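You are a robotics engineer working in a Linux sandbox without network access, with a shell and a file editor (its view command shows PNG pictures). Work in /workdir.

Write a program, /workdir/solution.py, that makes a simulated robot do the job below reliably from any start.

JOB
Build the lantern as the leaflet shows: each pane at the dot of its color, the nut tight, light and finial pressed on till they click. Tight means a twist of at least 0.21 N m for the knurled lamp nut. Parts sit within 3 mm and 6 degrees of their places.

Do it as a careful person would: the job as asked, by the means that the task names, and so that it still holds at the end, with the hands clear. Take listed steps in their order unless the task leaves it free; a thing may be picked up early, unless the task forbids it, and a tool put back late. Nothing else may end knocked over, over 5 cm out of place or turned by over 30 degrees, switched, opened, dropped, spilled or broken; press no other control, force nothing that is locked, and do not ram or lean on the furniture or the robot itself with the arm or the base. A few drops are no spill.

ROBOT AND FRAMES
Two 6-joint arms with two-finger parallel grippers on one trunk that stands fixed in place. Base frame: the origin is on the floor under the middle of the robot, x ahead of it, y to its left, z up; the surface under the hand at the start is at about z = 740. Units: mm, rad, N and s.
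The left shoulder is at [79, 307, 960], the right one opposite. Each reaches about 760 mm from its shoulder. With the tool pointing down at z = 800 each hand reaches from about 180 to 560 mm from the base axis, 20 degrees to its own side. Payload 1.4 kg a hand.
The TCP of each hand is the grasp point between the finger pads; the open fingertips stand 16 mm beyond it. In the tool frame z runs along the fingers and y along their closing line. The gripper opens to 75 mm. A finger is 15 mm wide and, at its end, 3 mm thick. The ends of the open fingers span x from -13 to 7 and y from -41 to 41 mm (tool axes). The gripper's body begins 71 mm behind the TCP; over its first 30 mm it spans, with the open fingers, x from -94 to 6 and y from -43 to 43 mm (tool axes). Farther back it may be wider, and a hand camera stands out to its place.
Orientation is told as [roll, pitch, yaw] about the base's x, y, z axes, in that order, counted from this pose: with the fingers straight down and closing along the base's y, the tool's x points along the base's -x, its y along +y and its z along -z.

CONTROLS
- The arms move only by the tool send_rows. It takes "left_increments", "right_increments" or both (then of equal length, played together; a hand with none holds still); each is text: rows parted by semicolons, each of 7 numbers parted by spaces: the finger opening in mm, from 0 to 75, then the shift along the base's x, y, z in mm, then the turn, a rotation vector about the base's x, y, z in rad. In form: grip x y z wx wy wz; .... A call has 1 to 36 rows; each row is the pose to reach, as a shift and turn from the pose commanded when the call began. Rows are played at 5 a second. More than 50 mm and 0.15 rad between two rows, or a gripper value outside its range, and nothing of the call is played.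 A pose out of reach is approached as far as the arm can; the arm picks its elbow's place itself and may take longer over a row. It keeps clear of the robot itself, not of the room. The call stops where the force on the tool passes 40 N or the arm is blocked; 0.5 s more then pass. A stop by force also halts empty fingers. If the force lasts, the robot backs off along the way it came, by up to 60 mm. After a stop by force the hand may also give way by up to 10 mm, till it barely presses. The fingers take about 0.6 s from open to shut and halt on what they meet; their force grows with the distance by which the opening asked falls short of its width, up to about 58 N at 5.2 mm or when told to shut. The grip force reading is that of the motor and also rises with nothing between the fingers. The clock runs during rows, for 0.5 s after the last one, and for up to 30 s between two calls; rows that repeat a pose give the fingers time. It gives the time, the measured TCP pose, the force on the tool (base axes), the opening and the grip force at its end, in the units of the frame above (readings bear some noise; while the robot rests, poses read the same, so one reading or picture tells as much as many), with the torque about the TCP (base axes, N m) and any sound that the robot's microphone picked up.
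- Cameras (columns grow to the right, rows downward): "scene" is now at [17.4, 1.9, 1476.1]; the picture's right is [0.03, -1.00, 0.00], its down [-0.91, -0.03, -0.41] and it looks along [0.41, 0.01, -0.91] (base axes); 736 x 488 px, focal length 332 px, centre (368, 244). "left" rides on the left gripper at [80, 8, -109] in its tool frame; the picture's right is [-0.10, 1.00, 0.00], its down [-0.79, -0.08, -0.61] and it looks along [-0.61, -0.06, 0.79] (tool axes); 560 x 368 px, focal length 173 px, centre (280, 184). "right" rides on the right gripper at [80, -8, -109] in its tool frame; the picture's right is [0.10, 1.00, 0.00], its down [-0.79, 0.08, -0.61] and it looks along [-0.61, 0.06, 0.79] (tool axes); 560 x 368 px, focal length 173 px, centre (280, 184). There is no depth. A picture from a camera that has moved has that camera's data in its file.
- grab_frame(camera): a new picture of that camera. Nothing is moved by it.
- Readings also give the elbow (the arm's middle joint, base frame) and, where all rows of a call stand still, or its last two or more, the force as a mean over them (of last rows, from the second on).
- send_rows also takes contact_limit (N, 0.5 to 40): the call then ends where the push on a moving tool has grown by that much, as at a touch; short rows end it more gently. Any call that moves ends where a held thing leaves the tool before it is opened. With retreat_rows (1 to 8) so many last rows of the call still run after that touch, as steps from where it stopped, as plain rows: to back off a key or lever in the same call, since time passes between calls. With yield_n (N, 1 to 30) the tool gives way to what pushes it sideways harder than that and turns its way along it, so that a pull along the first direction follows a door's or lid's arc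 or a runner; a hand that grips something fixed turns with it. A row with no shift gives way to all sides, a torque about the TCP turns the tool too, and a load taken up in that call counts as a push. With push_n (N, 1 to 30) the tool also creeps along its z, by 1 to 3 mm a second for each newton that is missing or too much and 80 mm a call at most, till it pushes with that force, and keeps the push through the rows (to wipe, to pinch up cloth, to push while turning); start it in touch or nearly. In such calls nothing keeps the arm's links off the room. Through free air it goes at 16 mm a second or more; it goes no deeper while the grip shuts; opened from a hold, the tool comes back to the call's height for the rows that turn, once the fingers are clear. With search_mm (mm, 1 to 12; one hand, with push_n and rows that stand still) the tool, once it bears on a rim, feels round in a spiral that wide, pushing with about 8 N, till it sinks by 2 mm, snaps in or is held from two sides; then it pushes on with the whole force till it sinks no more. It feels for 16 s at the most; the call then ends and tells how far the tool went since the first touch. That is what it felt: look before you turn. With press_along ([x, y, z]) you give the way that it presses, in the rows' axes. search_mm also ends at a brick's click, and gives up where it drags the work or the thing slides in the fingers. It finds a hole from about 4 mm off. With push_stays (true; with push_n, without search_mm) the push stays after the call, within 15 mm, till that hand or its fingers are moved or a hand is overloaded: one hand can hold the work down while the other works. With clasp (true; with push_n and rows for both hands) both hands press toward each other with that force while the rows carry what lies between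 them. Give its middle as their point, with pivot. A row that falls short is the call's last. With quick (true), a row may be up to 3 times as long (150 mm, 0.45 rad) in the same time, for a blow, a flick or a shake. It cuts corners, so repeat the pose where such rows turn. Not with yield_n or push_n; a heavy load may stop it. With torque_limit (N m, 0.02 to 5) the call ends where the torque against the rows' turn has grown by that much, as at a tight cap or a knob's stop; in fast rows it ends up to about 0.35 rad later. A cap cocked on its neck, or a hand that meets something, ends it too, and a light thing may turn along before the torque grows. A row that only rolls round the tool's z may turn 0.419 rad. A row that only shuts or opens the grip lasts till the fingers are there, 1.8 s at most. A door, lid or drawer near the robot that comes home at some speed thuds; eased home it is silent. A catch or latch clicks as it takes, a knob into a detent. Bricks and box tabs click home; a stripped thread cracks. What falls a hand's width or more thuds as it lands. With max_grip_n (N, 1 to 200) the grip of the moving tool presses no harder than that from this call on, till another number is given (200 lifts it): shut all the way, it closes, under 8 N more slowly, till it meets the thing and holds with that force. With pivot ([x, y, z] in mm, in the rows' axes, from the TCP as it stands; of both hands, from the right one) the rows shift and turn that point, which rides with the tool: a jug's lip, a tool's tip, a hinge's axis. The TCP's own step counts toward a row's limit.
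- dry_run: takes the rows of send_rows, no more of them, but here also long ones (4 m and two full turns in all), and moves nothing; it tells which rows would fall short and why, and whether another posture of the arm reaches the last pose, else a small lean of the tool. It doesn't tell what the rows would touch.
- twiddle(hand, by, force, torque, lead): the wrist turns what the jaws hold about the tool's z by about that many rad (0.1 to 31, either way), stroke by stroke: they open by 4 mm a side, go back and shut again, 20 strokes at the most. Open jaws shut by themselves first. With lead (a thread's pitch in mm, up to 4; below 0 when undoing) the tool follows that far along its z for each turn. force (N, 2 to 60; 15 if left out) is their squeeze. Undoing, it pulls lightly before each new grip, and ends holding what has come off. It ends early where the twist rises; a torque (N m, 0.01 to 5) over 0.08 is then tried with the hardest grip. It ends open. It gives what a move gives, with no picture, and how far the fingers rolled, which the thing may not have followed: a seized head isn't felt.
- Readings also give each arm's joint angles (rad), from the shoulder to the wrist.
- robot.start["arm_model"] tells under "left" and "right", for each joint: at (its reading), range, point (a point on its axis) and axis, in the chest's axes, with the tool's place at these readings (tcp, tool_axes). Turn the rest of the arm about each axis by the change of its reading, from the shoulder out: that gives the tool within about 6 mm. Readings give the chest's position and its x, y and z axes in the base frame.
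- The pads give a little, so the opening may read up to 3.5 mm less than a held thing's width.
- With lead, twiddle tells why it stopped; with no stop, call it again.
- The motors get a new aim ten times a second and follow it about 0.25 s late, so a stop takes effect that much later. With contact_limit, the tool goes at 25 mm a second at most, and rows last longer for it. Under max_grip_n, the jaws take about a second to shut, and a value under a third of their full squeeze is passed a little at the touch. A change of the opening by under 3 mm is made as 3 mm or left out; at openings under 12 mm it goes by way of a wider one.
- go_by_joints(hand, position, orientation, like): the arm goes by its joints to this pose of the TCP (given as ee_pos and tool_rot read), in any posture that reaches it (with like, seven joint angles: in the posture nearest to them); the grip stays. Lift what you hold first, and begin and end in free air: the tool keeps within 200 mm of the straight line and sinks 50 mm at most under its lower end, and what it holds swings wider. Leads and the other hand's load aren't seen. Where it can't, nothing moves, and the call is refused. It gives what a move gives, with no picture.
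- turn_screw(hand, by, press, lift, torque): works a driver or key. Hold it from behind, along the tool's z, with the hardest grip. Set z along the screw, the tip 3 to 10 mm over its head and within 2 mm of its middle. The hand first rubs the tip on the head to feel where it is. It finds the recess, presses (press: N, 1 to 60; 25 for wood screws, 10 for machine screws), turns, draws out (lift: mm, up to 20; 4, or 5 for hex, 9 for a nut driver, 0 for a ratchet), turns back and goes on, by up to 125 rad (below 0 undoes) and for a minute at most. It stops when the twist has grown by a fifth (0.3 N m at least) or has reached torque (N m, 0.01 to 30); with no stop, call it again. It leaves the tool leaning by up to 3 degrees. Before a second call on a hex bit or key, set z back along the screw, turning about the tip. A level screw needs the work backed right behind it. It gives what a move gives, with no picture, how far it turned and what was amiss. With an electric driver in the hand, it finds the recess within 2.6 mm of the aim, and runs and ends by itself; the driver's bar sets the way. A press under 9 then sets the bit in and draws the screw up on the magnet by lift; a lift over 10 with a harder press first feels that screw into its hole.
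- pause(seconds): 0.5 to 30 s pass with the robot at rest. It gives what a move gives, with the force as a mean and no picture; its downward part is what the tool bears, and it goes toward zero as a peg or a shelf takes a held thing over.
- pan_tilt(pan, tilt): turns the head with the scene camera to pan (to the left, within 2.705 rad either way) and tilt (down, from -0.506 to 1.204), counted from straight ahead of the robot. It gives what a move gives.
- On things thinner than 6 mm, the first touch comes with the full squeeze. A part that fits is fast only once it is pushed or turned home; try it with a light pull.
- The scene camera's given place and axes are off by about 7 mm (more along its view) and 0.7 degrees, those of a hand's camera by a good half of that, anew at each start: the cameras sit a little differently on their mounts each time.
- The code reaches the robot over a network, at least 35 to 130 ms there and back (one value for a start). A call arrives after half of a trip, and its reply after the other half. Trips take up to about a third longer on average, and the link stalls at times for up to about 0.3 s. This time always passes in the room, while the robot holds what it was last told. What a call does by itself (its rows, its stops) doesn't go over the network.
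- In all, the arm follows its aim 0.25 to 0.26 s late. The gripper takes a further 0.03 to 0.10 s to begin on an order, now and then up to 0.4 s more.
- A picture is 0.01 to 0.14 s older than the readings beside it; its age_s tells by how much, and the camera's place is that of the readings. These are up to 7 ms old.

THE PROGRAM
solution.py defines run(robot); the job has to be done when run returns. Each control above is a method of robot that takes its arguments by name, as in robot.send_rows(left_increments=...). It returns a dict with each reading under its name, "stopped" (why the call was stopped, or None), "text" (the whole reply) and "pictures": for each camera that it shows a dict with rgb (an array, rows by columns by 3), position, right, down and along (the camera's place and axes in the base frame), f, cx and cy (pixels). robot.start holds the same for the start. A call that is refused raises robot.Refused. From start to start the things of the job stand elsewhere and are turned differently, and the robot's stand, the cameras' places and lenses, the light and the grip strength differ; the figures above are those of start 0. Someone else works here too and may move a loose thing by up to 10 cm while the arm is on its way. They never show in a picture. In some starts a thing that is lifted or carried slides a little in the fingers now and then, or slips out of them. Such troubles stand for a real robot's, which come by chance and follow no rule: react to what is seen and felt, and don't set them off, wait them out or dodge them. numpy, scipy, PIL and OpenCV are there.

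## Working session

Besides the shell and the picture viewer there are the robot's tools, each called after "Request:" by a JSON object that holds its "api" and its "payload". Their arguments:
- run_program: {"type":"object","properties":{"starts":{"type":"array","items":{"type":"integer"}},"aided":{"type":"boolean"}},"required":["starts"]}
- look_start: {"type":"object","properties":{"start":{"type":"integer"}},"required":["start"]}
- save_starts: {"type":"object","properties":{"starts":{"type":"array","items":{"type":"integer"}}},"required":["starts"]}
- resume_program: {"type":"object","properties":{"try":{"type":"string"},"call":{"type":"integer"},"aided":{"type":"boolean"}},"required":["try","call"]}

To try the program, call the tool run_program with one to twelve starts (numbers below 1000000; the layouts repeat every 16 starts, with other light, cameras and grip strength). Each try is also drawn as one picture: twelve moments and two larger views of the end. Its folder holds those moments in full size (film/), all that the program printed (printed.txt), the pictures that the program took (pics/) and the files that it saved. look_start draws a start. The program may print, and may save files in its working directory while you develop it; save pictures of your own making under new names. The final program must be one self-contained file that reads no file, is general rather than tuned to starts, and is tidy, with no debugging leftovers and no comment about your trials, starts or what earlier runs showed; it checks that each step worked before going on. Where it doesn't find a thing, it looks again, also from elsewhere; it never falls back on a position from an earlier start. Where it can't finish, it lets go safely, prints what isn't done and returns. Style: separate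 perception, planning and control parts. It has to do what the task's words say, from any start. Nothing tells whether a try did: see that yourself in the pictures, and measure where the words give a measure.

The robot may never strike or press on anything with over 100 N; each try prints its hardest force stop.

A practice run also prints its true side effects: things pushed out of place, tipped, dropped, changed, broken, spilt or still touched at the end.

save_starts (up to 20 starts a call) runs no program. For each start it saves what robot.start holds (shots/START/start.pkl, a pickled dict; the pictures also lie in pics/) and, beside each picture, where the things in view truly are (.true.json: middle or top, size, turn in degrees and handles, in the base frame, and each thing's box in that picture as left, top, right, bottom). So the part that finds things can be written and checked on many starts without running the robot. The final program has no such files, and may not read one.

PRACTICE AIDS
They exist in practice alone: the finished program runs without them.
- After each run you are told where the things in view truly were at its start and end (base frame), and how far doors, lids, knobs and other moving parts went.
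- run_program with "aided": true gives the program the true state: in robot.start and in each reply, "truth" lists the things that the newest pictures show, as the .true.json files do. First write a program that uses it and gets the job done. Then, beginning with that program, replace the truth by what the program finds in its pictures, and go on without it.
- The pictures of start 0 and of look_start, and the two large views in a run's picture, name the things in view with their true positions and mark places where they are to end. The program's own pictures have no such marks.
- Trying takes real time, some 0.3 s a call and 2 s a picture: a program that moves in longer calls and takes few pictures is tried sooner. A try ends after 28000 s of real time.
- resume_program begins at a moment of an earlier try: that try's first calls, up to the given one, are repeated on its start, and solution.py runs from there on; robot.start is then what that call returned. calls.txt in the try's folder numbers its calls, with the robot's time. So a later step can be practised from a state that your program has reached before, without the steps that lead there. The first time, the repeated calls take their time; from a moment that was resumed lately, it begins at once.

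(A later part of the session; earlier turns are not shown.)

```bash
cd /workdir; cat dev/p3_vision.py dev/p4_parts.py dev/p5_see.py
```

```text
# =============================================================================
# Perception, part 1: pictures, and fitting shapes to their edges.
# =============================================================================

class View:
    """A picture, with its lens and the best known pose of its camera (right, down, along)."""

    OPPONENT = np.array([[0.3, 0.55, 0.15], [0.75, -0.75, 0.0], [0.3, 0.3, -0.6]], np.float32)
    BINS = 12

    def __init__(self, picture):
        self.rgb = np.asarray(picture["rgb"], np.float32)
        self.focal = float(picture["f"])
        self.centre = np.array([picture["cx"], picture["cy"]]) - 0.5
        axes = np.column_stack([picture["right"], picture["down"], picture["along"]])
        self.told = frame(picture["position"], nearest_rotation(axes))
        self.pose = self.told
        self.size = np.array(self.rgb.shape[1::-1])
        self.gain = 120.0 / max(np.percentile(self.rgb[::4, ::4, 1], 70), 20.0)
        self.image = cv2.GaussianBlur(self.rgb @ self.OPPONENT.T * np.float32(self.gain), (0, 0), 0.5)
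        self.blockers = []
        self._strength = None

    def pixels(self, local):
        return local[..., :2] / np.maximum(local[..., 2:], 1.0) * self.focal + self.centre

    def project(self, points):
        return self.pixels(apply(inverse(self.pose), points))

    def rays(self, pixels):
        slope = (np.asarray(pixels, float) - self.centre) / self.focal
        return np.concatenate([slope, np.ones_like(slope[..., :1])], axis=-1) @ self.pose[:3, :3].T

    def on_plane(self, pixels, z):
        rays = self.rays(pixels)
        return self.pose[:3, 3] + rays * (z - self.pose[2, 3]) / np.minimum(rays[..., 2:], -1e-3)

    def inside(self, pixels, border=3):
        return np.all((pixels > border) & (pixels < self.size - 1 - border), axis=-1)

    def sample(self, image, pixels):
        grid = np.asarray(pixels, np.float32).reshape(-1, pixels.shape[-2], 2)
        values = cv2.remap(image, grid, None, cv2.INTER_LINEAR, borderMode=cv2.BORDER_REPLICATE)
        return values.reshape(pixels.shape[:-1] + image.shape[2:])

    def blocked(self, local):
        """Which points (camera axes) are out of the picture or behind the robot's own hands."""
        hidden = ~self.inside(self.pixels(local)) | (local[:, 2] < 15)
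        for shape, in_camera, margin in self.blockers:
            back = inverse(in_camera)
            hidden |= shape.hides(apply(back, local), back[:3, 3], margin)
        return hidden

    def edges(self, shape, in_camera, others=()):
        """The shape's visible edge points and tangents; others are (shape, pose in camera)."""
        points, tangents = shape.edges_from(inverse(in_camera)[:3, 3])
        local = apply(in_camera, points)
        seen = ~self.blocked(local)
        for other, other_in_camera in others:
            back = inverse(other_in_camera)
            seen[seen] = ~other.hides(apply(back, local[seen]), back[:3, 3], 0.8)
        return points[seen], tangents[seen]

    def normals(self, local, tangents):
        along = tangents[..., :2] * local[..., 2:] - local[..., :2] * tangents[..., 2:]
        return unit(along[..., ::-1] * [-1, 1])

    def find_edges(self, pixels, normals, reach):
        """Offsets along the normals to the likeliest edges, and how clear each is (0 to 1)."""
        steps = np.arange(-math.ceil(reach * 2) - 2, math.ceil(reach * 2) + 3) * 0.5
        across = pixels[:, None] + normals[:, None] * steps[:, None]
        side = (normals[:, ::-1] * [0.7, -0.7])[:, None]
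        profile = sum(self.sample(self.image, across + side * k) for k in (-1, 0, 1)) / 3
        slope = np.linalg.norm(profile[:, 2:] - profile[:, :-2], axis=2)
        before, here, after = slope[:, :-2], slope[:, 1:-1], slope[:, 2:]
        offsets = steps[2:-2] + 0.25 * (before - after) / np.minimum(before + after - 2 * here, -1e-3)
        clarity = np.where((here >= before) & (here > after), here ** 2 / (here ** 2 + 10.0 ** 2), 0)
        best = np.argmax(clarity * here ** 0.25 * np.exp(-(steps[2:-2] / reach) ** 2), axis=1)
        rows = np.arange(len(pixels))
        return np.clip(offsets[rows, best], -reach - 1, reach + 1), clarity[rows, best]

    @property
    def strength(self):
        """For each edge direction, a map of how well an edge of that direction shows."""
        if self._strength is None:
            gx = cv2.Sobel(self.image, cv2.CV_32F, 1, 0, scale=1 / 8)
            gy = cv2.Sobel(self.image, cv2.CV_32F, 0, 1, scale=1 / 8)
            ones = np.ones(3, np.float32)
            xx, yy, xy = (gx * gx) @ ones, (gy * gy) @ ones, (gx * gy) @ ones
            scale = 1 / (xx + yy + 7.0 ** 2)
            cosine, sine = (xx - yy) * scale, 2 * xy * scale
            self._strength = np.stack([
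                cv2.GaussianBlur(cosine * math.cos(a) + sine * math.sin(a), (0, 0), 0.8)
                for a in np.arange(self.BINS) * 2 * math.pi / self.BINS])
        return self._strength

    def match(self, points, tangents, in_camera):
        """Mean edge strength under the given edge points, for each of many poses (n x 4 x 4)."""
        axes = in_camera[:, :3, :3].transpose(0, 2, 1)
        local = points @ axes + in_camera[:, None, :3, 3]
        normals = self.normals(local, tangents @ axes)
        bins = np.rint(np.arctan2(normals[..., 1], normals[..., 0]) * self.BINS / math.pi).astype(int)
        pixels = np.clip(np.rint(self.pixels(local)).astype(int), 0, self.size - 1)
        return self.strength[bins % self.BINS, pixels[..., 1], pixels[..., 0]].mean(axis=1)


class Fit:
    """The outcome of fit_edges: parameters, their covariance, and per sighting its support."""

    def __init__(self, values, covariance, support, counts):
        self.values, self.covariance = values, covariance
        self.support, self.counts = support, counts
        self.spread = np.sqrt(np.diag(covariance))

    def quality(self, which=slice(None)):
        """The share of the expected edges that show, over the chosen sightings."""
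        return float(np.dot(self.support[which], self.counts[which]) / (np.sum(self.counts[which]) + 3))


def fit_edges(sightings, poses, spread, start=None, reaches=(4, 2.5, 1.5, 1.2)):
    """Adjust parameters till the shapes' edges lie on edges in the pictures.

    sightings are (view, shape, others), where others are (shape, pose in the base frame) that
    may hide it; poses(values) gives each sighting's pose in its camera; spread is the prior
    standard deviation of each parameter about zero.
    """
    spread = np.asarray(spread, float)
    values = np.zeros(len(spread)) if start is None else np.array(start, float)
    pixel_noise = 0.6
    for reach in reaches:
        found = []
        for (view, shape, others), in_camera in zip(sightings, poses(values)):
            back = inverse(view.pose)
            points, tangents = view.edges(shape, in_camera, [(s, back @ p) for s, p in others])
            local = apply(in_camera, points)
            pixels, normals = view.pixels(local), view.normals(local, tangents @ in_camera[:3, :3].T)
            offsets, clarity = view.find_edges(pixels, normals, reach) if len(points) else ([], [])
            found.append((view, points, normals, (pixels * normals).sum(axis=1) + offsets, clarity))

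        def misses(trial):
            return np.concatenate([
                (view.pixels(apply(in_camera, points)) * normals).sum(axis=1) - lines
                for (view, points, normals, lines, _), in_camera in zip(found, poses(trial))])

        clarity = np.concatenate([entry[4] for entry in found])
        miss = misses(values)
        slopes = np.column_stack([(misses(values + step) - miss) / 1e-3 for step in np.diag(spread * 1e-3)])
        scaled = values / spread
        for width in (0.5 * reach, 0.35 * reach, 0.3 * reach):
            weights = clarity / (1 + (miss / width) ** 2) ** 2 / pixel_noise ** 2
            information = slopes.T @ (slopes * weights[:, None]) + np.eye(len(spread))
            step = -np.linalg.solve(information, slopes.T @ (weights * miss) + scaled)
            scaled, miss = scaled + step, miss + slopes @ step
        values = scaled * spread
    counts = [len(entry[1]) for entry in found]
    hits = np.split(clarity * (np.abs(miss) < 0.7), np.cumsum(counts)[:-1])
    return Fit(values, np.linalg.inv(information) * np.outer(spread, spread),
               [float(h.mean()) if len(h) else 0.0 for h in hits], counts)


# =============================================================================
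# The kit. A part's origin is on its axis, on the face it rests on; the base's is on its top.
# =============================================================================

TABLE = 740.0
BASE_TOP = TABLE + 22
THREAD_TOP, ROD_TIP = 138.0, 168.5
POST_RING, DOT_RING = 68.0, 72.0
POST_HEIGHT, TENON = 96.0, 16.0
PANE_WIDTH, PANE_HEIGHT = 57.0, 95.0


def rectangle(half_x, half_y):
    return np.array([(half_x, half_y), (-half_x, half_y), (-half_x, -half_y), (half_x, -half_y)])


def ring_shape(profile, bore, spacing=3.0):
    return Shape().lathe(profile, spacing).circle((0, 0, 0), bore, spacing).circle((0, 0, profile[-1][1]), bore, spacing)


def base_shape():
    shape = Shape().prism(regular_polygon(95, 6, 30 * DEG), TABLE - BASE_TOP, 0, 6)
    for k in range(6):
        corner = (30 + 60 * k) * DEG
        shape.loop(at_height(regular_polygon(8.25, 3, corner + math.pi, heading(corner) * POST_RING), 0))
        shape.circle(heading(60 * k * DEG) * DOT_RING, 6.4)
    shape.lathe([(4.7, 0), (4.7, THREAD_TOP)], 5, rims=False)
    return shape.lathe([(2.8, THREAD_TOP), (2.8, ROD_TIP - 1)], 2.5, rims=False).circle((0, 0, ROD_TIP - 1), 2.8)


def post_shape():
    """A hexagonal bar with a groove in every other face (one faces x), a pin and a tenon."""
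    shape = Shape()
    half = np.array([(5.05, 2.65), (9.53, 2.65), (9.53, 5.5)])
    thirds = [rotation(UP * k * 120 * DEG)[:2, :2] for k in range(3)]
    wing = np.vstack([half, (half * (1, -1))[::-1] @ thirds[1].T])
    outline = np.vstack([wing @ third.T for third in thirds])
    for third in thirds:
        shape.prism(wing @ third.T, 0, POST_HEIGHT)
    shape.prism(outline[[0, 5, 6, 11, 12, 17]], 0, POST_HEIGHT)
    shape.loop(at_height(outline, 0), 1.7).loop(at_height(outline, POST_HEIGHT), 1.7)
    for k, corner in enumerate(outline):
        if k % 6 not in (0, 5):
            shape.line((*corner, 0), (*corner, POST_HEIGHT), 7)
    shape.lathe([(3, POST_HEIGHT), (3, POST_HEIGHT + 2.5), (1, POST_HEIGHT + 8.5)], 1.7, rims=False)
    shape.prism(regular_polygon(8.4, 3, math.pi), 3 - TENON, 0, 1.7)
    tip = at_height(regular_polygon(6.0, 3, math.pi), -TENON)
    return shape.loop(tip, 1.7).solid(np.vstack([tip, at_height(regular_polygon(8.4, 3, math.pi), 3 - TENON)]))


def roof_shape():
    shape = Shape().prism(regular_polygon(88, 6), 0, 7.5, 6).lathe([(22, 7.5), (22, 22)])
    for centre in regular_polygon(POST_RING, 6):
        shape.circle((*centre, 0), 3.8).circle((*centre, 7.5), 3.8)
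    return shape.circle((0, 0, 0), 5.2).circle((0, 0, 22), 5.2)


def finial_shape():
    shape = Shape().lathe([(7.7, 0), (7.7, 8.7), (4.8, 11.9), (8.7, 17.1), (8.7, 21.7), (1.2, 33.2)], 1.7, rims=False)
    return shape.circle((0, 0, 0), 7.7, 1.7).circle((0, 0, 8.7), 7.7, 1.7).circle((0, 0, 0), 3.0, 1.7)


SHAPES = {
    "base": base_shape(),
    "light": ring_shape([(24.6, 0), (24.6, 15.5), (14, 15.5), (14, 22)], 5.1),
    "tube": ring_shape([(19, 0), (19, 60)], 15.5),
    "post": post_shape(),
    "pane": Shape().prism(rectangle(PANE_WIDTH / 2, 2), 0, PANE_HEIGHT, 3),
    "roof": roof_shape(),
    "cap": ring_shape([(20, 0), (20, 5), (15, 10)], 5.0),
    "nut": ring_shape([(13.6, 0), (13.6, 10)], 4.9, 2.0),
    "bead": ring_shape([(9, 0), (12, 3), (12, 15), (9, 18)], 3.1, 2.0),
    "finial": finial_shape(),
    "post rack": Shape().prism(rectangle(70, 46), 0, 23.3, 5),
    "pane rack": Shape().prism(rectangle(40, 105), 0, 24, 5),
}
BASE = SHAPES["base"]

# width and heights of the grip, the tilt the tool likes best, squeeze (N), turns that map the part on itself
Handling = collections.namedtuple("Handling", "width heights tilt squeeze turns")
HANDLING = {
    "light": Handling(49.0, (16.0,), 55, 58, 24),
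    "tube": Handling(38.0, (50.0,), 60, 15, 24),
    "post": Handling(19.0, (68.0,), 35, 58, 3),
    "pane": Handling(4.0, (76.0,), 35, 58, 2),
    "roof": Handling(44.0, (17.5,), 30, 58, 6),
    "cap": Handling(40.0, (8.8,), 20, 40, 24),
    "nut": Handling(27.2, (10.5,), 20, 40, 24),
    "bead": Handling(24.0, (11.0,), 25, 40, 24),
    "finial": Handling(15.4, (8.0,), 80, 40, 24),
}


# =============================================================================
# Perception, part 2: where things stand, and how a part lies in the hand.
# =============================================================================

def may_hide(view, thing, things):
    """(shape, pose) of those things that might stand between the camera and the thing."""
    eye, found = view.pose[:3, 3], []
    for other in things:
        lines = np.array([thing.middle, other.middle]) - eye
        distances = np.linalg.norm(lines, axis=1)
        sizes = np.array([length(each.shape.bounds[1] - each.shape.middle) for each in (thing, other)])
        apart = math.acos(np.clip(unit(lines[0]) @ unit(lines[1]), -1, 1))
        if other is not thing and apart < np.arcsin(np.minimum(sizes / distances, 1)).sum():
            found.append((other.shape, other.pose))
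    return found


def outline_of(view, group, things, most=160):
    """Points and tangents (base frame) along the edges of the group that the view should show."""
    back = inverse(view.pose)
    points, tangents = [], []
    for thing in group:
        others = [(shape, back @ pose) for shape, pose in may_hide(view, thing, things)]
        edge = view.edges(thing.shape, back @ thing.pose, others)
        points.append(apply(thing.pose, edge[0]))
        tangents.append(edge[1] @ thing.pose[:3, :3].T)
    points, tangents = np.vstack(points), np.vstack(tangents)
    chosen = np.linspace(0, len(points) - 1, min(most, len(points))).astype(int)
    return points[chosen], tangents[chosen]


def motions_about(pose, radius, spacing, turns=((0, 0, 0),), axes=(0, 1)):
    """Rigid motions that turn about the pose's origin and shift over a grid along two of its axes."""
    line = np.arange(-round(radius / spacing), round(radius / spacing) + 1) * spacing
    shifts = np.zeros((len(line) ** 2, 4, 4))
    shifts[:, list(axes), 3] = list(itertools.product(line, line))
    return pose @ np.concatenate([frame(turn=turn) + shifts for turn in turns]) @ inverse(pose)


def turns_up_to(angle, step, axis=UP):
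    return np.linspace(-angle, angle, 2 * math.ceil(angle / step) + 1)[:, None] * axis


def best_motion(views, group, things, motions, doubt=0.06):
    """Of many rigid motions of the group, the one after which its edges show best; small ones are favoured."""
    scores, count = np.zeros(len(motions)), 0
    for view in views:
        points, tangents = outline_of(view, group, things)
        if len(points):
            count += len(points)
            scores += len(points) * np.concatenate([view.match(points, tangents, inverse(view.pose) @ part)
                                                    for part in np.array_split(motions, len(motions) // 1000 + 1)])
    corners = np.c_[apply(group[0].pose, np.array(group[0].shape.bounds)), [1, 1]].T
    sizes = np.linalg.norm(motions @ corners - corners, axis=1).mean(axis=1)
    return motions[np.argmax(scores / (count + 10) - doubt * sizes / max(sizes.max(), 1e-6))]


def moved(group, things, motion):
    """Copies of the group after the motion, and the things with these copies in their place."""
    copies = [Thing(thing.kind, motion @ thing.pose, shape=thing.shape) for thing in group]
    return copies, copies + [thing for thing in things if thing not in group]


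def sightings_of(views, group, things):
    return [(view, thing.shape, may_hide(view, thing, things)) for view in views for thing in group]


def locate(views, group, things, radius=6.0, turn=0.0, spread=(4, 4, 0.7, 0.003, 0.003, 0.1)):
    """Look for things that stand together near where they are believed; gives their motion and the fit."""
    anchor = upright(group[0].pose[:3, 3])
    size = length(np.ptp(group[0].shape.corners[:, :2], axis=0)) / 2
    spacing = max(0.8, min(length(group[0].middle - view.pose[:3, 3]) / view.focal for view in views))
    guess = best_motion(views, group, things, motions_about(anchor, radius, spacing, turns_up_to(turn, 2 * spacing / size)))
    group, things = moved(group, things, guess)
    anchor = guess @ anchor

    def motion(step):
        return nudged(anchor, step) @ inverse(anchor)

    fit = fit_edges(sightings_of(views, group, things),
                    lambda step: [inverse(view.pose) @ motion(step) @ thing.pose for view in views for thing in group],
                    spread, reaches=(2.5, 1.8, 1.3, 1.2))
    return motion(fit.values) @ guess, fit


def register(view, landmarks, things, sweep=1.5 * DEG):
    """Correct the view's pose by things whose places are known; tells how well they show."""
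    turns = np.arange(-sweep, sweep, 0.8 / view.focal)
    motions = view.pose @ np.array([frame(turn=(a, b, 0)) for a in turns for b in turns]) @ inverse(view.pose)
    guess = inverse(best_motion([view], landmarks, things, motions)) @ view.pose
    fit = fit_edges(sightings_of([view], landmarks, things),
                    lambda step: [inverse(nudged(guess, step)) @ mark.pose for mark in landmarks],
                    (2, 2, 2, 0.012, 0.012, 0.012), reaches=(2.5, 1.8, 1.3))
    view.pose = nudged(guess, fit.values)
    return fit.quality()


def fit_load(views, kind, in_tool, mount, landmarks, things, slide=4.0):
    """Fit a held part and the landmarks about it in the holder's view (the first) and in others.

    The part may have slid between the pads by that much. Gives its pose in the tool, the pose
    of that tool among the landmarks, and the fit, whose first sightings are those of the part.
    """
    tool = views[0].pose @ inverse(mount)
    held = Thing(kind, tool @ in_tool)
    turns = turns_up_to(slide * 1.5 * DEG, 1.5 * DEG, np.array([0.0, 1.0, 0.0]))
    held.pose = best_motion(views, [held], things, motions_about(tool @ frame(Grip.PINCH), slide, 0.8, turns, (0, 2)),
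                            0.1) @ held.pose
    in_tool = inverse(tool) @ held.pose
    sightings = sightings_of(views, [held], things) + sightings_of(views, landmarks, things + [held])

    def cameras(values):
        return [nudged(view.pose, step) for view, step in zip(views, values[6:].reshape(-1, 6))]

    def grasp(values):
        return turned_about(shifted(in_tool, values[:3]), Grip.PINCH, values[3:6])

    def poses(values):
        backs = [inverse(camera) for camera in cameras(values)]
        pose = inverse(mount @ backs[0]) @ grasp(values)
        return [back @ pose for back in backs] + [back @ mark.pose for back in backs for mark in landmarks]

    camera_spread = np.array([1.0, 1.0, 1.0, 0.005, 0.005, 0.005]) * (1.0 if landmarks else 0.01)
    fit = fit_edges(sightings, poses, np.r_[2.5, 0.5, 2.5, 0.015, 0.06, 0.015, np.tile(camera_spread, len(views))],
                    reaches=(2.5, 1.8, 1.3, 1.2))
    return grasp(fit.values), cameras(fit.values)[0] @ inverse(mount), fit
```

```bash
cd /workdir; cat dev/p6_plan.py dev/p7_control.py
```

```text
# =============================================================================
# Planning: what is where, free paths, grips and viewpoints.
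# =============================================================================

class Thing:
    """A part or a fixture, and where it is believed to be."""

    def __init__(self, kind, pose, name=None, shape=None):
        self.kind, self.pose, self.name = kind, pose, name or kind
        self.shape = shape or SHAPES[kind]

    @property
    def middle(self):
        return apply(self.pose, self.shape.middle)


class World:
    """Everything the arms have to keep clear of."""

    FAR = 40.0
    BETWEEN_ARMS = 32.0
    NOBODY = np.zeros((0, 3)), np.zeros(0)

    def __init__(self):
        stand = Shape().box((-200, -400, 600), (160, 400, 895))
        self.things = [Thing("stand", np.eye(4), shape=stand)]
        self.arms = []
        self.lantern = []

    def standing(self, ignore=()):
        """The things that are not in a hand."""
        held = [arm.load for arm in self.arms]
        return [thing for thing in self.things if thing not in held and thing not in ignore]

    def of_kind(self, kind):
        return [thing for thing in self.things if thing.kind == kind]

    def move(self, group, motion):
        """Note that things which stand together on the table have slid and turned."""
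        pose = motion @ group[0].pose
        motion = turned_about(frame((*(pose - group[0].pose)[:2, 3], 0)), pose[:3, 3], UP * rotation_vector(motion)[2])
        for thing in group:
            thing.pose = motion @ thing.pose

    def other(self, arm):
        return next(candidate for candidate in self.arms if candidate is not arm)

    @staticmethod
    def arm_balls(arm, angles, gap, load=None):
        """Centres (poses x balls x 3) and radii of balls that fill the arm; load is (shape, pose in tool)."""
        tool, joints = arm.model.chain(np.atleast_2d(angles))
        balls = Hand.balls(round(gap))
        if load:
            balls = np.vstack([balls, np.c_[apply(load[1], load[0].balls[:, :3]), load[0].balls[:, 3]]])
        hand = balls[:, :3] @ tool[:, :3, :3].transpose(0, 2, 1) + tool[:, None, :3, 3]
        links = [joints[:, 2] + share * (joints[:, 3] - joints[:, 2]) for share in (0.0, 0.25, 0.5, 0.75, 1.0)]
        return np.concatenate([hand, np.stack(links + [joints[:, 4]], axis=1)], axis=1), np.r_[balls[:, 3], [50] * 5, 45]

    def room(self, arm, angles, gap, load=None, ignore=(), others=None):
        """The least clearance of the arm at each set of joint angles.

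        others are balls (centres, radii) that take the place of the other arm as it stands.
        """
        centres, radii = self.arm_balls(arm, angles, gap, load)
        gaps = np.minimum(centres[..., 2] - TABLE - radii, self.FAR)
        extent = (centres - radii[:, None]).min(axis=(0, 1)), (centres + radii[:, None]).max(axis=(0, 1))
        for thing in self.standing(ignore):
            corners = apply(thing.pose, thing.shape.corners)
            if np.any(corners.min(axis=0) > extent[1] + self.FAR) or np.any(corners.max(axis=0) < extent[0] - self.FAR):
                continue
            local = apply(inverse(thing.pose), centres)
            low, high = thing.shape.bounds
            boxed = np.linalg.norm(np.maximum(np.maximum(low - local, local - high), 0), axis=-1)
            near = boxed - radii < gaps
            if near.any():
                distance = np.maximum(thing.shape.clearance(local[near]), np.where(boxed > 0, boxed, -1e6)[near])
                gaps[near] = np.minimum(gaps[near], distance - np.broadcast_to(radii, near.shape)[near])
        room = gaps.min(axis=1)
        if others is None:
            other = self.other(arm)
            others = self.arm_balls(other, other.angles, other.gap, other.carried)
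        points, sizes = others[0].reshape(-1, 3), np.broadcast_to(others[1] + self.BETWEEN_ARMS, others[0].shape[:-1]).ravel()
        near = np.all((points + sizes[:, None] > extent[0] - self.FAR) & (points - sizes[:, None] < extent[1] + self.FAR), axis=1)
        if near.any():
            points, sizes = points[near], sizes[near]
            room = np.minimum(room, [(cdist(pose, points) - sizes - radii[:, None]).min() for pose in centres])
        return room

    def hidden(self, points, eye, ignore=()):
        """Which points are hidden from eye by the things that stand about."""
        hidden = np.zeros(len(points), bool)
        for thing in self.standing(ignore):
            back = inverse(thing.pose)
            hidden |= thing.shape.hides(apply(back, points), apply(back, eye), 0.0)
        return hidden


def column(pose, rise, spacing=15.0):
    """The pose and copies of it straight above, up to rise."""
    return np.array([shifted(pose, UP * z) for z in np.linspace(0, rise, math.ceil(rise / spacing) + 1)])


def plan_route(world, arm, goal, gap, wanted=18.0):
    """A finely sampled path of joint angles from where the arm is to the tool pose goal, or None."""
    rng = np.random.default_rng(0)
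    root = arm.model.linkage.root
    vias = [tool_pose(root + heading(turn) * rng.uniform(180, 480) + UP * rng.uniform(0, 170),
                      turn + rng.uniform(-1, 1), rng.uniform(0, 1.1))
            for turn in arm.side * rng.uniform(-1.3, 1.1, 60)]
    nodes, margin = arm.model.joints(np.concatenate([[goal], column(arm.pose, 210, 35)[1:], column(goal, 210, 35)[1:], vias]))
    if margin[0] < 0:
        return None
    nodes = np.vstack([arm.angles, nodes[:1], nodes[1:][margin[1:] > 0.08]])
    room = world.room(arm, nodes, gap, arm.carried)
    if room[1] < 6:
        return None
    keep = (room > np.minimum(wanted, room[:2].min())) | (np.arange(len(nodes)) < 2)
    nodes, room = nodes[keep], room[keep]
    marks = np.c_[arm.model.tool(nodes)[:, :3, 3], 150 * nodes]
    cost = cdist(marks, marks) + 40
    legs = {}
    for _ in range(80):
        distance, previous = dijkstra(cost, indices=1, return_predecessors=True)
        if not np.isfinite(distance[0]):
            break
        stops = [0]
        while stops[-1] != 1:
            stops.append(previous[stops[-1]])
        for a, b in zip(stops, stops[1:]):
            if (a, b) not in legs:
                leg = np.linspace(nodes[a], nodes[b], math.ceil(cost[a, b] / 18) + 1)
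                tips = arm.model.tool(leg)[:, :3, 3]
                needed = np.min([room[end] - 1.5 + 0.2 * np.linalg.norm((tips - marks[end, :3])[:, :2], axis=1)
                                 for end in (0, 1)], axis=0)
                if np.any(world.room(arm, leg, gap, arm.carried) < np.minimum(needed, wanted)):
                    cost[a, b] = cost[b, a] = np.inf
                    break
                legs[a, b] = leg
        else:
            return [legs[pair] for pair in zip(stops, stops[1:])]
    return None


class Grip:
    """A way to hold a part: the tool's pose in the part's axes."""

    PINCH = np.array([0.0, 0.0, 10.0])

    def __init__(self, pose, width, cost=0.0):
        self.pose, self.width, self.cost = pose, width, cost
        self.opening = min(width + 22, Hand.OPEN)


@functools.lru_cache
def grips_of(kind):
    handling = HANDLING[kind]
    yaws = np.array({"post": (30, 90), "roof": (0, 20, 40)}.get(kind, (0,))) * DEG
    grips = [Grip(tool_pose(UP * height, yaw, tilt * DEG) @ frame(-Grip.PINCH), handling.width, abs(tilt - handling.tilt) / 40)
             for height in handling.heights for yaw in yaws for tilt in range(-60, 125, 5)]
    return sorted(grips, key=lambda grip: grip.cost)


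def best_reach(world, arm, thing, pose, grip, rise, turns=None):
    """The cheapest (cost, tool pose) to have the thing at pose in this grip and to go up by rise, or None."""
    turns = turns or HANDLING[thing.kind].turns
    tools = pose @ np.array([upright((0, 0, 0), k * 2 * math.pi / turns) for k in range(turns)]) @ grip.pose
    angles, margin = arm.model.joints(np.stack([tools, frame(UP * rise) @ tools]))
    margin = margin.min(axis=0)
    costs = 4 * np.maximum(0, 0.35 - margin) + 0.15 * (angles[0, :, 4:] ** 2).sum(axis=1)
    best = None
    for k in np.argsort(costs):
        if margin[k] > 0.08 and (best is None or costs[k] < best[0]):
            path = arm.model.joints(column(shifted(tools[k], UP * 4), rise - 4))[0]
            room = world.room(arm, path, grip.opening, ignore=[thing], others=World.NOBODY)
            cost = costs[k] + 0.1 * max(0, 14 - room[1:].min())
            if room.min() > 3.5 and (best is None or cost < best[0]):
                best = cost, tools[k]
    return best


def viewpoints(world, arm, points, rays, distances, subjects=(), others=None, blockers=()):
    """Tool poses from which the hand's camera sees the points, best first.

    rays are the wanted (azimuth, depression, cost) of the line of sight; blockers are further
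    (shape, pose) that may hide the points.
    """
    target, mount = points.mean(axis=0), arm.model.mount()
    tools, costs = [], []
    for (turn, down, cost), distance in itertools.product(rays, distances):
        eye = target - (heading(turn) * math.cos(down) - UP * math.sin(down)) * distance
        for aside, above in itertools.product((-0.7, -0.35, 0.0, 0.35, 0.7), (0.25, 0.5)):
            tool = tool_pose((0, 0, 0), turn + aside, 53 * DEG - down + above)
            tools.append(shifted(tool, eye - tool[:3, :3] @ mount[:3, 3]))
            costs.append(cost + distance / 100 + 0.3 * abs(aside))
    tools = np.array(tools)
    angles, margin = arm.model.joints(tools)
    costs = np.array(costs) + 4 * np.maximum(0, 0.25 - margin) + 0.2 * np.abs(angles - arm.angles).max(axis=1)
    for k in np.argsort(costs):
        if margin[k] > 0.08 and sees(world, arm, tools[k], points, subjects, blockers) \
                and world.room(arm, angles[k], arm.gap, arm.carried, others=others)[0] > 22:
            yield tools[k]


def sees(world, arm, tool, points, subjects=(), blockers=(), share=0.8):
    """Whether the hand's camera, with the tool at this pose, has most of the points in view."""
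    camera = tool @ arm.model.mount()
    local = apply(inverse(camera), points)
    hidden = np.any(np.abs(local[:, :2]) > local[:, 2:] * (1.3, 0.85), axis=1)
    for shape, pose in [(Hand.shape(arm.side, round(arm.gap)), tool), *blockers]:
        if hidden.mean() <= 1 - share:
            hidden |= shape.hides(apply(inverse(pose), points), apply(inverse(pose), camera[:3, 3]), 3.0)
    return hidden.mean() <= 1 - share and (hidden | world.hidden(points, camera[:3, 3], subjects)).mean() <= 1 - share


# =============================================================================
# Control: the link to the robot, and the arms.
# =============================================================================

class Trouble(Exception):
    """A step did not go as planned."""


class Dropped(Trouble):
    """The held part has left the hand."""


class Link:
    """Passes calls to the robot and keeps its latest readings."""

    def __init__(self, robot):
        self.robot, self.readings = robot, robot.start
        self.clicks = 0

    def call(self, control, **arguments):
        try:
            self.readings = getattr(self.robot, control)(**arguments)
        except self.robot.Refused as refusal:
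            raise Trouble(f"{control} was refused: {refusal}") from refusal
        self.clicks += any(line.startswith("heard") and ("snap" in line or "click" in line)
                           for line in self.readings["text"].splitlines())
        return self.readings

    def picture(self, camera):
        return View(self.robot.grab_frame(camera=camera)["pictures"][camera])


class Arm:
    """One arm. Poses are true ones; joint angles are as the motors read them."""

    LEAD = np.array([10, 14, 14, 26, 16, 16]) * 1e-3
    STIFFNESS = np.array([400.0, 500.0, 400.0, 65.0, 50.0, 50.0])
    DRAG = 3.0
    CREEP = 3.2
    MOST_ROWS = 26

    def __init__(self, link, name):
        self.link, self.name, self.side = link, name, SIDES[name]
        self.model = Calibration(self.side, link.readings["chest position"])
        self.grip = min(self.gap, Hand.OPEN)
        self.load, self.in_tool, self.width = None, None, 0.0
        self.told_mount = inverse(self.read_pose) @ View(link.readings["pictures"][name]).told

    def reading(self, key):
        return self.link.readings[f"{self.name}_{key}"]

    @property
    def read_pose(self):
        return frame(self.reading("ee_pos"), Rotation.from_euler("xyz", self.reading("tool_rot")).as_matrix() @ TOOL_DOWN)

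    @property
    def angles(self):
        return self.model.linkage.joints(self.read_pose)[0]

    @property
    def pose(self):
        return self.model.tool(self.angles)

    @property
    def gap(self):
        return float(self.reading("finger_gap"))

    @property
    def carried(self):
        return (self.load.shape, self.in_tool) if self.load else None

    def picture(self):
        view = self.link.picture(self.name)
        view.angles = self.model.linkage.joints(view.told @ inverse(self.told_mount))[0]
        view.tool = self.model.tool(view.angles)
        view.pose = view.tool @ self.model.mount()
        view.blockers = [(Hand.shape(self.side, round(self.gap)), inverse(self.model.mount()), 1.5)]
        return view

    @property
    def upward_force(self):
        return float(self.link.readings.get(self.name + "_mean force", self.reading("wrist_force"))[2])

    def send(self, rows, grip=None, **options):
        """Play rows of joint angles as steps from the present ones; tells whether a limit ended it."""
        self.grip = self.grip if grip is None else float(np.clip(grip, 0, Hand.OPEN))
        start = self.read_pose
        for poses in np.array_split(self.model.linkage.chain(rows)[0], math.ceil(len(rows) / self.MOST_ROWS)):
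            text = ";".join(" ".join(f"{value:.5f}" for value in (self.grip, *difference(pose, start)))
                            for pose in poses)
            reply = self.link.call("send_rows", **{self.name + "_increments": text}, **options)
            start = poses[-1]
            if self.load and self.gap < self.width - min(5.0, 0.7 * self.width):
                raise Dropped(f"the {self.load.name} has left the {self.name} hand")
            if reply["stopped"] and ("contact_limit" in options or "torque_limit" in options):
                return True
            if reply["stopped"] or "out of reach" in reply["text"]:
                raise Trouble(f"the {self.name} arm was held up: {reply['stopped'] or 'out of reach'}")
        return False

    def paced(self, path, speed):
        """Rows that follow a finely sampled path of joint angles at speed (mm/s), easing in and out."""
        poses = self.model.linkage.chain(path)[0]
        steps = np.array([difference(b, a) for a, b in zip(poses, poses[1:])])
        cost = np.maximum(np.linalg.norm(steps[:, :3], axis=1) / (speed / 5),
                          np.maximum(np.linalg.norm(steps[:, 3:], axis=1), np.abs(np.diff(path, axis=0)).max(axis=1))
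                          / min(0.13, speed / 1000))
        progress = np.r_[0, np.cumsum(cost + 1e-9)]
        pace = np.ones(math.ceil(progress[-1]))
        if len(pace) > 2:
            pace = np.r_[0.4, pace[1:], 0.6, 0.25]
        marks = np.cumsum(pace) / pace.sum() * progress[-1]
        return np.column_stack([np.interp(marks, progress, joint) for joint in path.T])

    def follow(self, legs, speed, **options):
        """Move along paths of joint angles, one after the other."""
        rows = np.vstack([self.paced(leg, speed) for leg in legs] + [legs[-1][-1]] * 2)
        return self.send(rows, **options)

    def glide(self, target, speed=120.0, **options):
        """Move the tool in a straight line."""
        path, margin = self.model.joints(straight_line(self.pose, target))
        if margin[1:].min() < min(0.0, margin[0]):
            raise Trouble(f"the {self.name} arm cannot go straight there")
        return self.follow([path], speed, **options)

    def come_down(self, target, share=1.0):
        """Reach a near target from above, each joint always from the same side, so that its friction repeats."""
        here, there, above = self.model.joints(np.array([self.pose, target, shifted(target, UP * 8)]))[0]
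        way = np.copysign(np.maximum(np.abs(above - there), self.LEAD), above - there + 1e-3)
        self.send(here + (there - here) * share + way * np.array([[0.7], [1], [1], [0.6], [0.25], [0], [0], [0]]))

    def settle(self, target, point, tolerance, tries=8):
        """Come down again and again till a point of the tool is that near its place, seen from above."""
        for attempt in range(tries):
            self.come_down(target, 1.0 if attempt < 2 else 0.6)
            miss = apply(self.pose, point) - apply(target, point)
            if length(miss[:2]) < tolerance * (1 + attempt / tries) and abs(miss[2]) < 1.5:
                break

    def _downward(self):
        """The change of the joints for each mm that the tool goes down."""
        here, below = self.model.joints(np.array([self.pose, shifted(self.pose, -UP * 10)]))[0]
        return (below - here) / 10

    def sink(self, depth, force=3.0):
        """Go down by about depth, or till something is in the way; tells how far it went."""
        top = self.pose[2, 3]
        while (left := depth - (top - self.pose[2, 3])) > 2:
            before, rows = self.pose[2, 3], int(np.clip(left / self.CREEP, 1, 12))
            way = unit(self.model.linkage.chain(self.angles + self._downward())[0][:3, 3] - self.read_pose[:3, 3])
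            self.send(np.tile(self.angles, (rows, 1)), push_n=force, press_along=way.round(4).tolist())
            if before - self.pose[2, 3] < 0.3 * rows * self.CREEP:
                break
        return top - self.pose[2, 3]

    def press(self, depth, force, done=lambda: False, step=1.5):
        """Press straight down in small steps, up to that depth or force; tells how far it went.

        The wrist is softer than the other joints, so a mere step down would also push sideways.
        The aim is therefore skewed in step with the force.
        """
        top, met = self.pose[2, 3], 0.0
        for _ in range(40):
            tool, axes, points = self.model.linkage.chain(self.angles)
            levers = np.cross(axes, tool[:3, 3] - points)[:, 2]
            give, down = -levers * 1e-3 / self.STIFFNESS, self._downward()
            grown = max(self.upward_force - self.DRAG, 0.0) - met
            met += grown
            if top - self.pose[2, 3] >= depth or met >= force or done():
                break
            self.send(np.tile(self.angles + down * step + (give + down * (levers @ give)) * grown, (3, 1)))
        return top - self.pose[2, 3]

    def set_grip(self, gap, **options):
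        self.send(np.tile(self.angles, (2, 1)), gap, **options)
```

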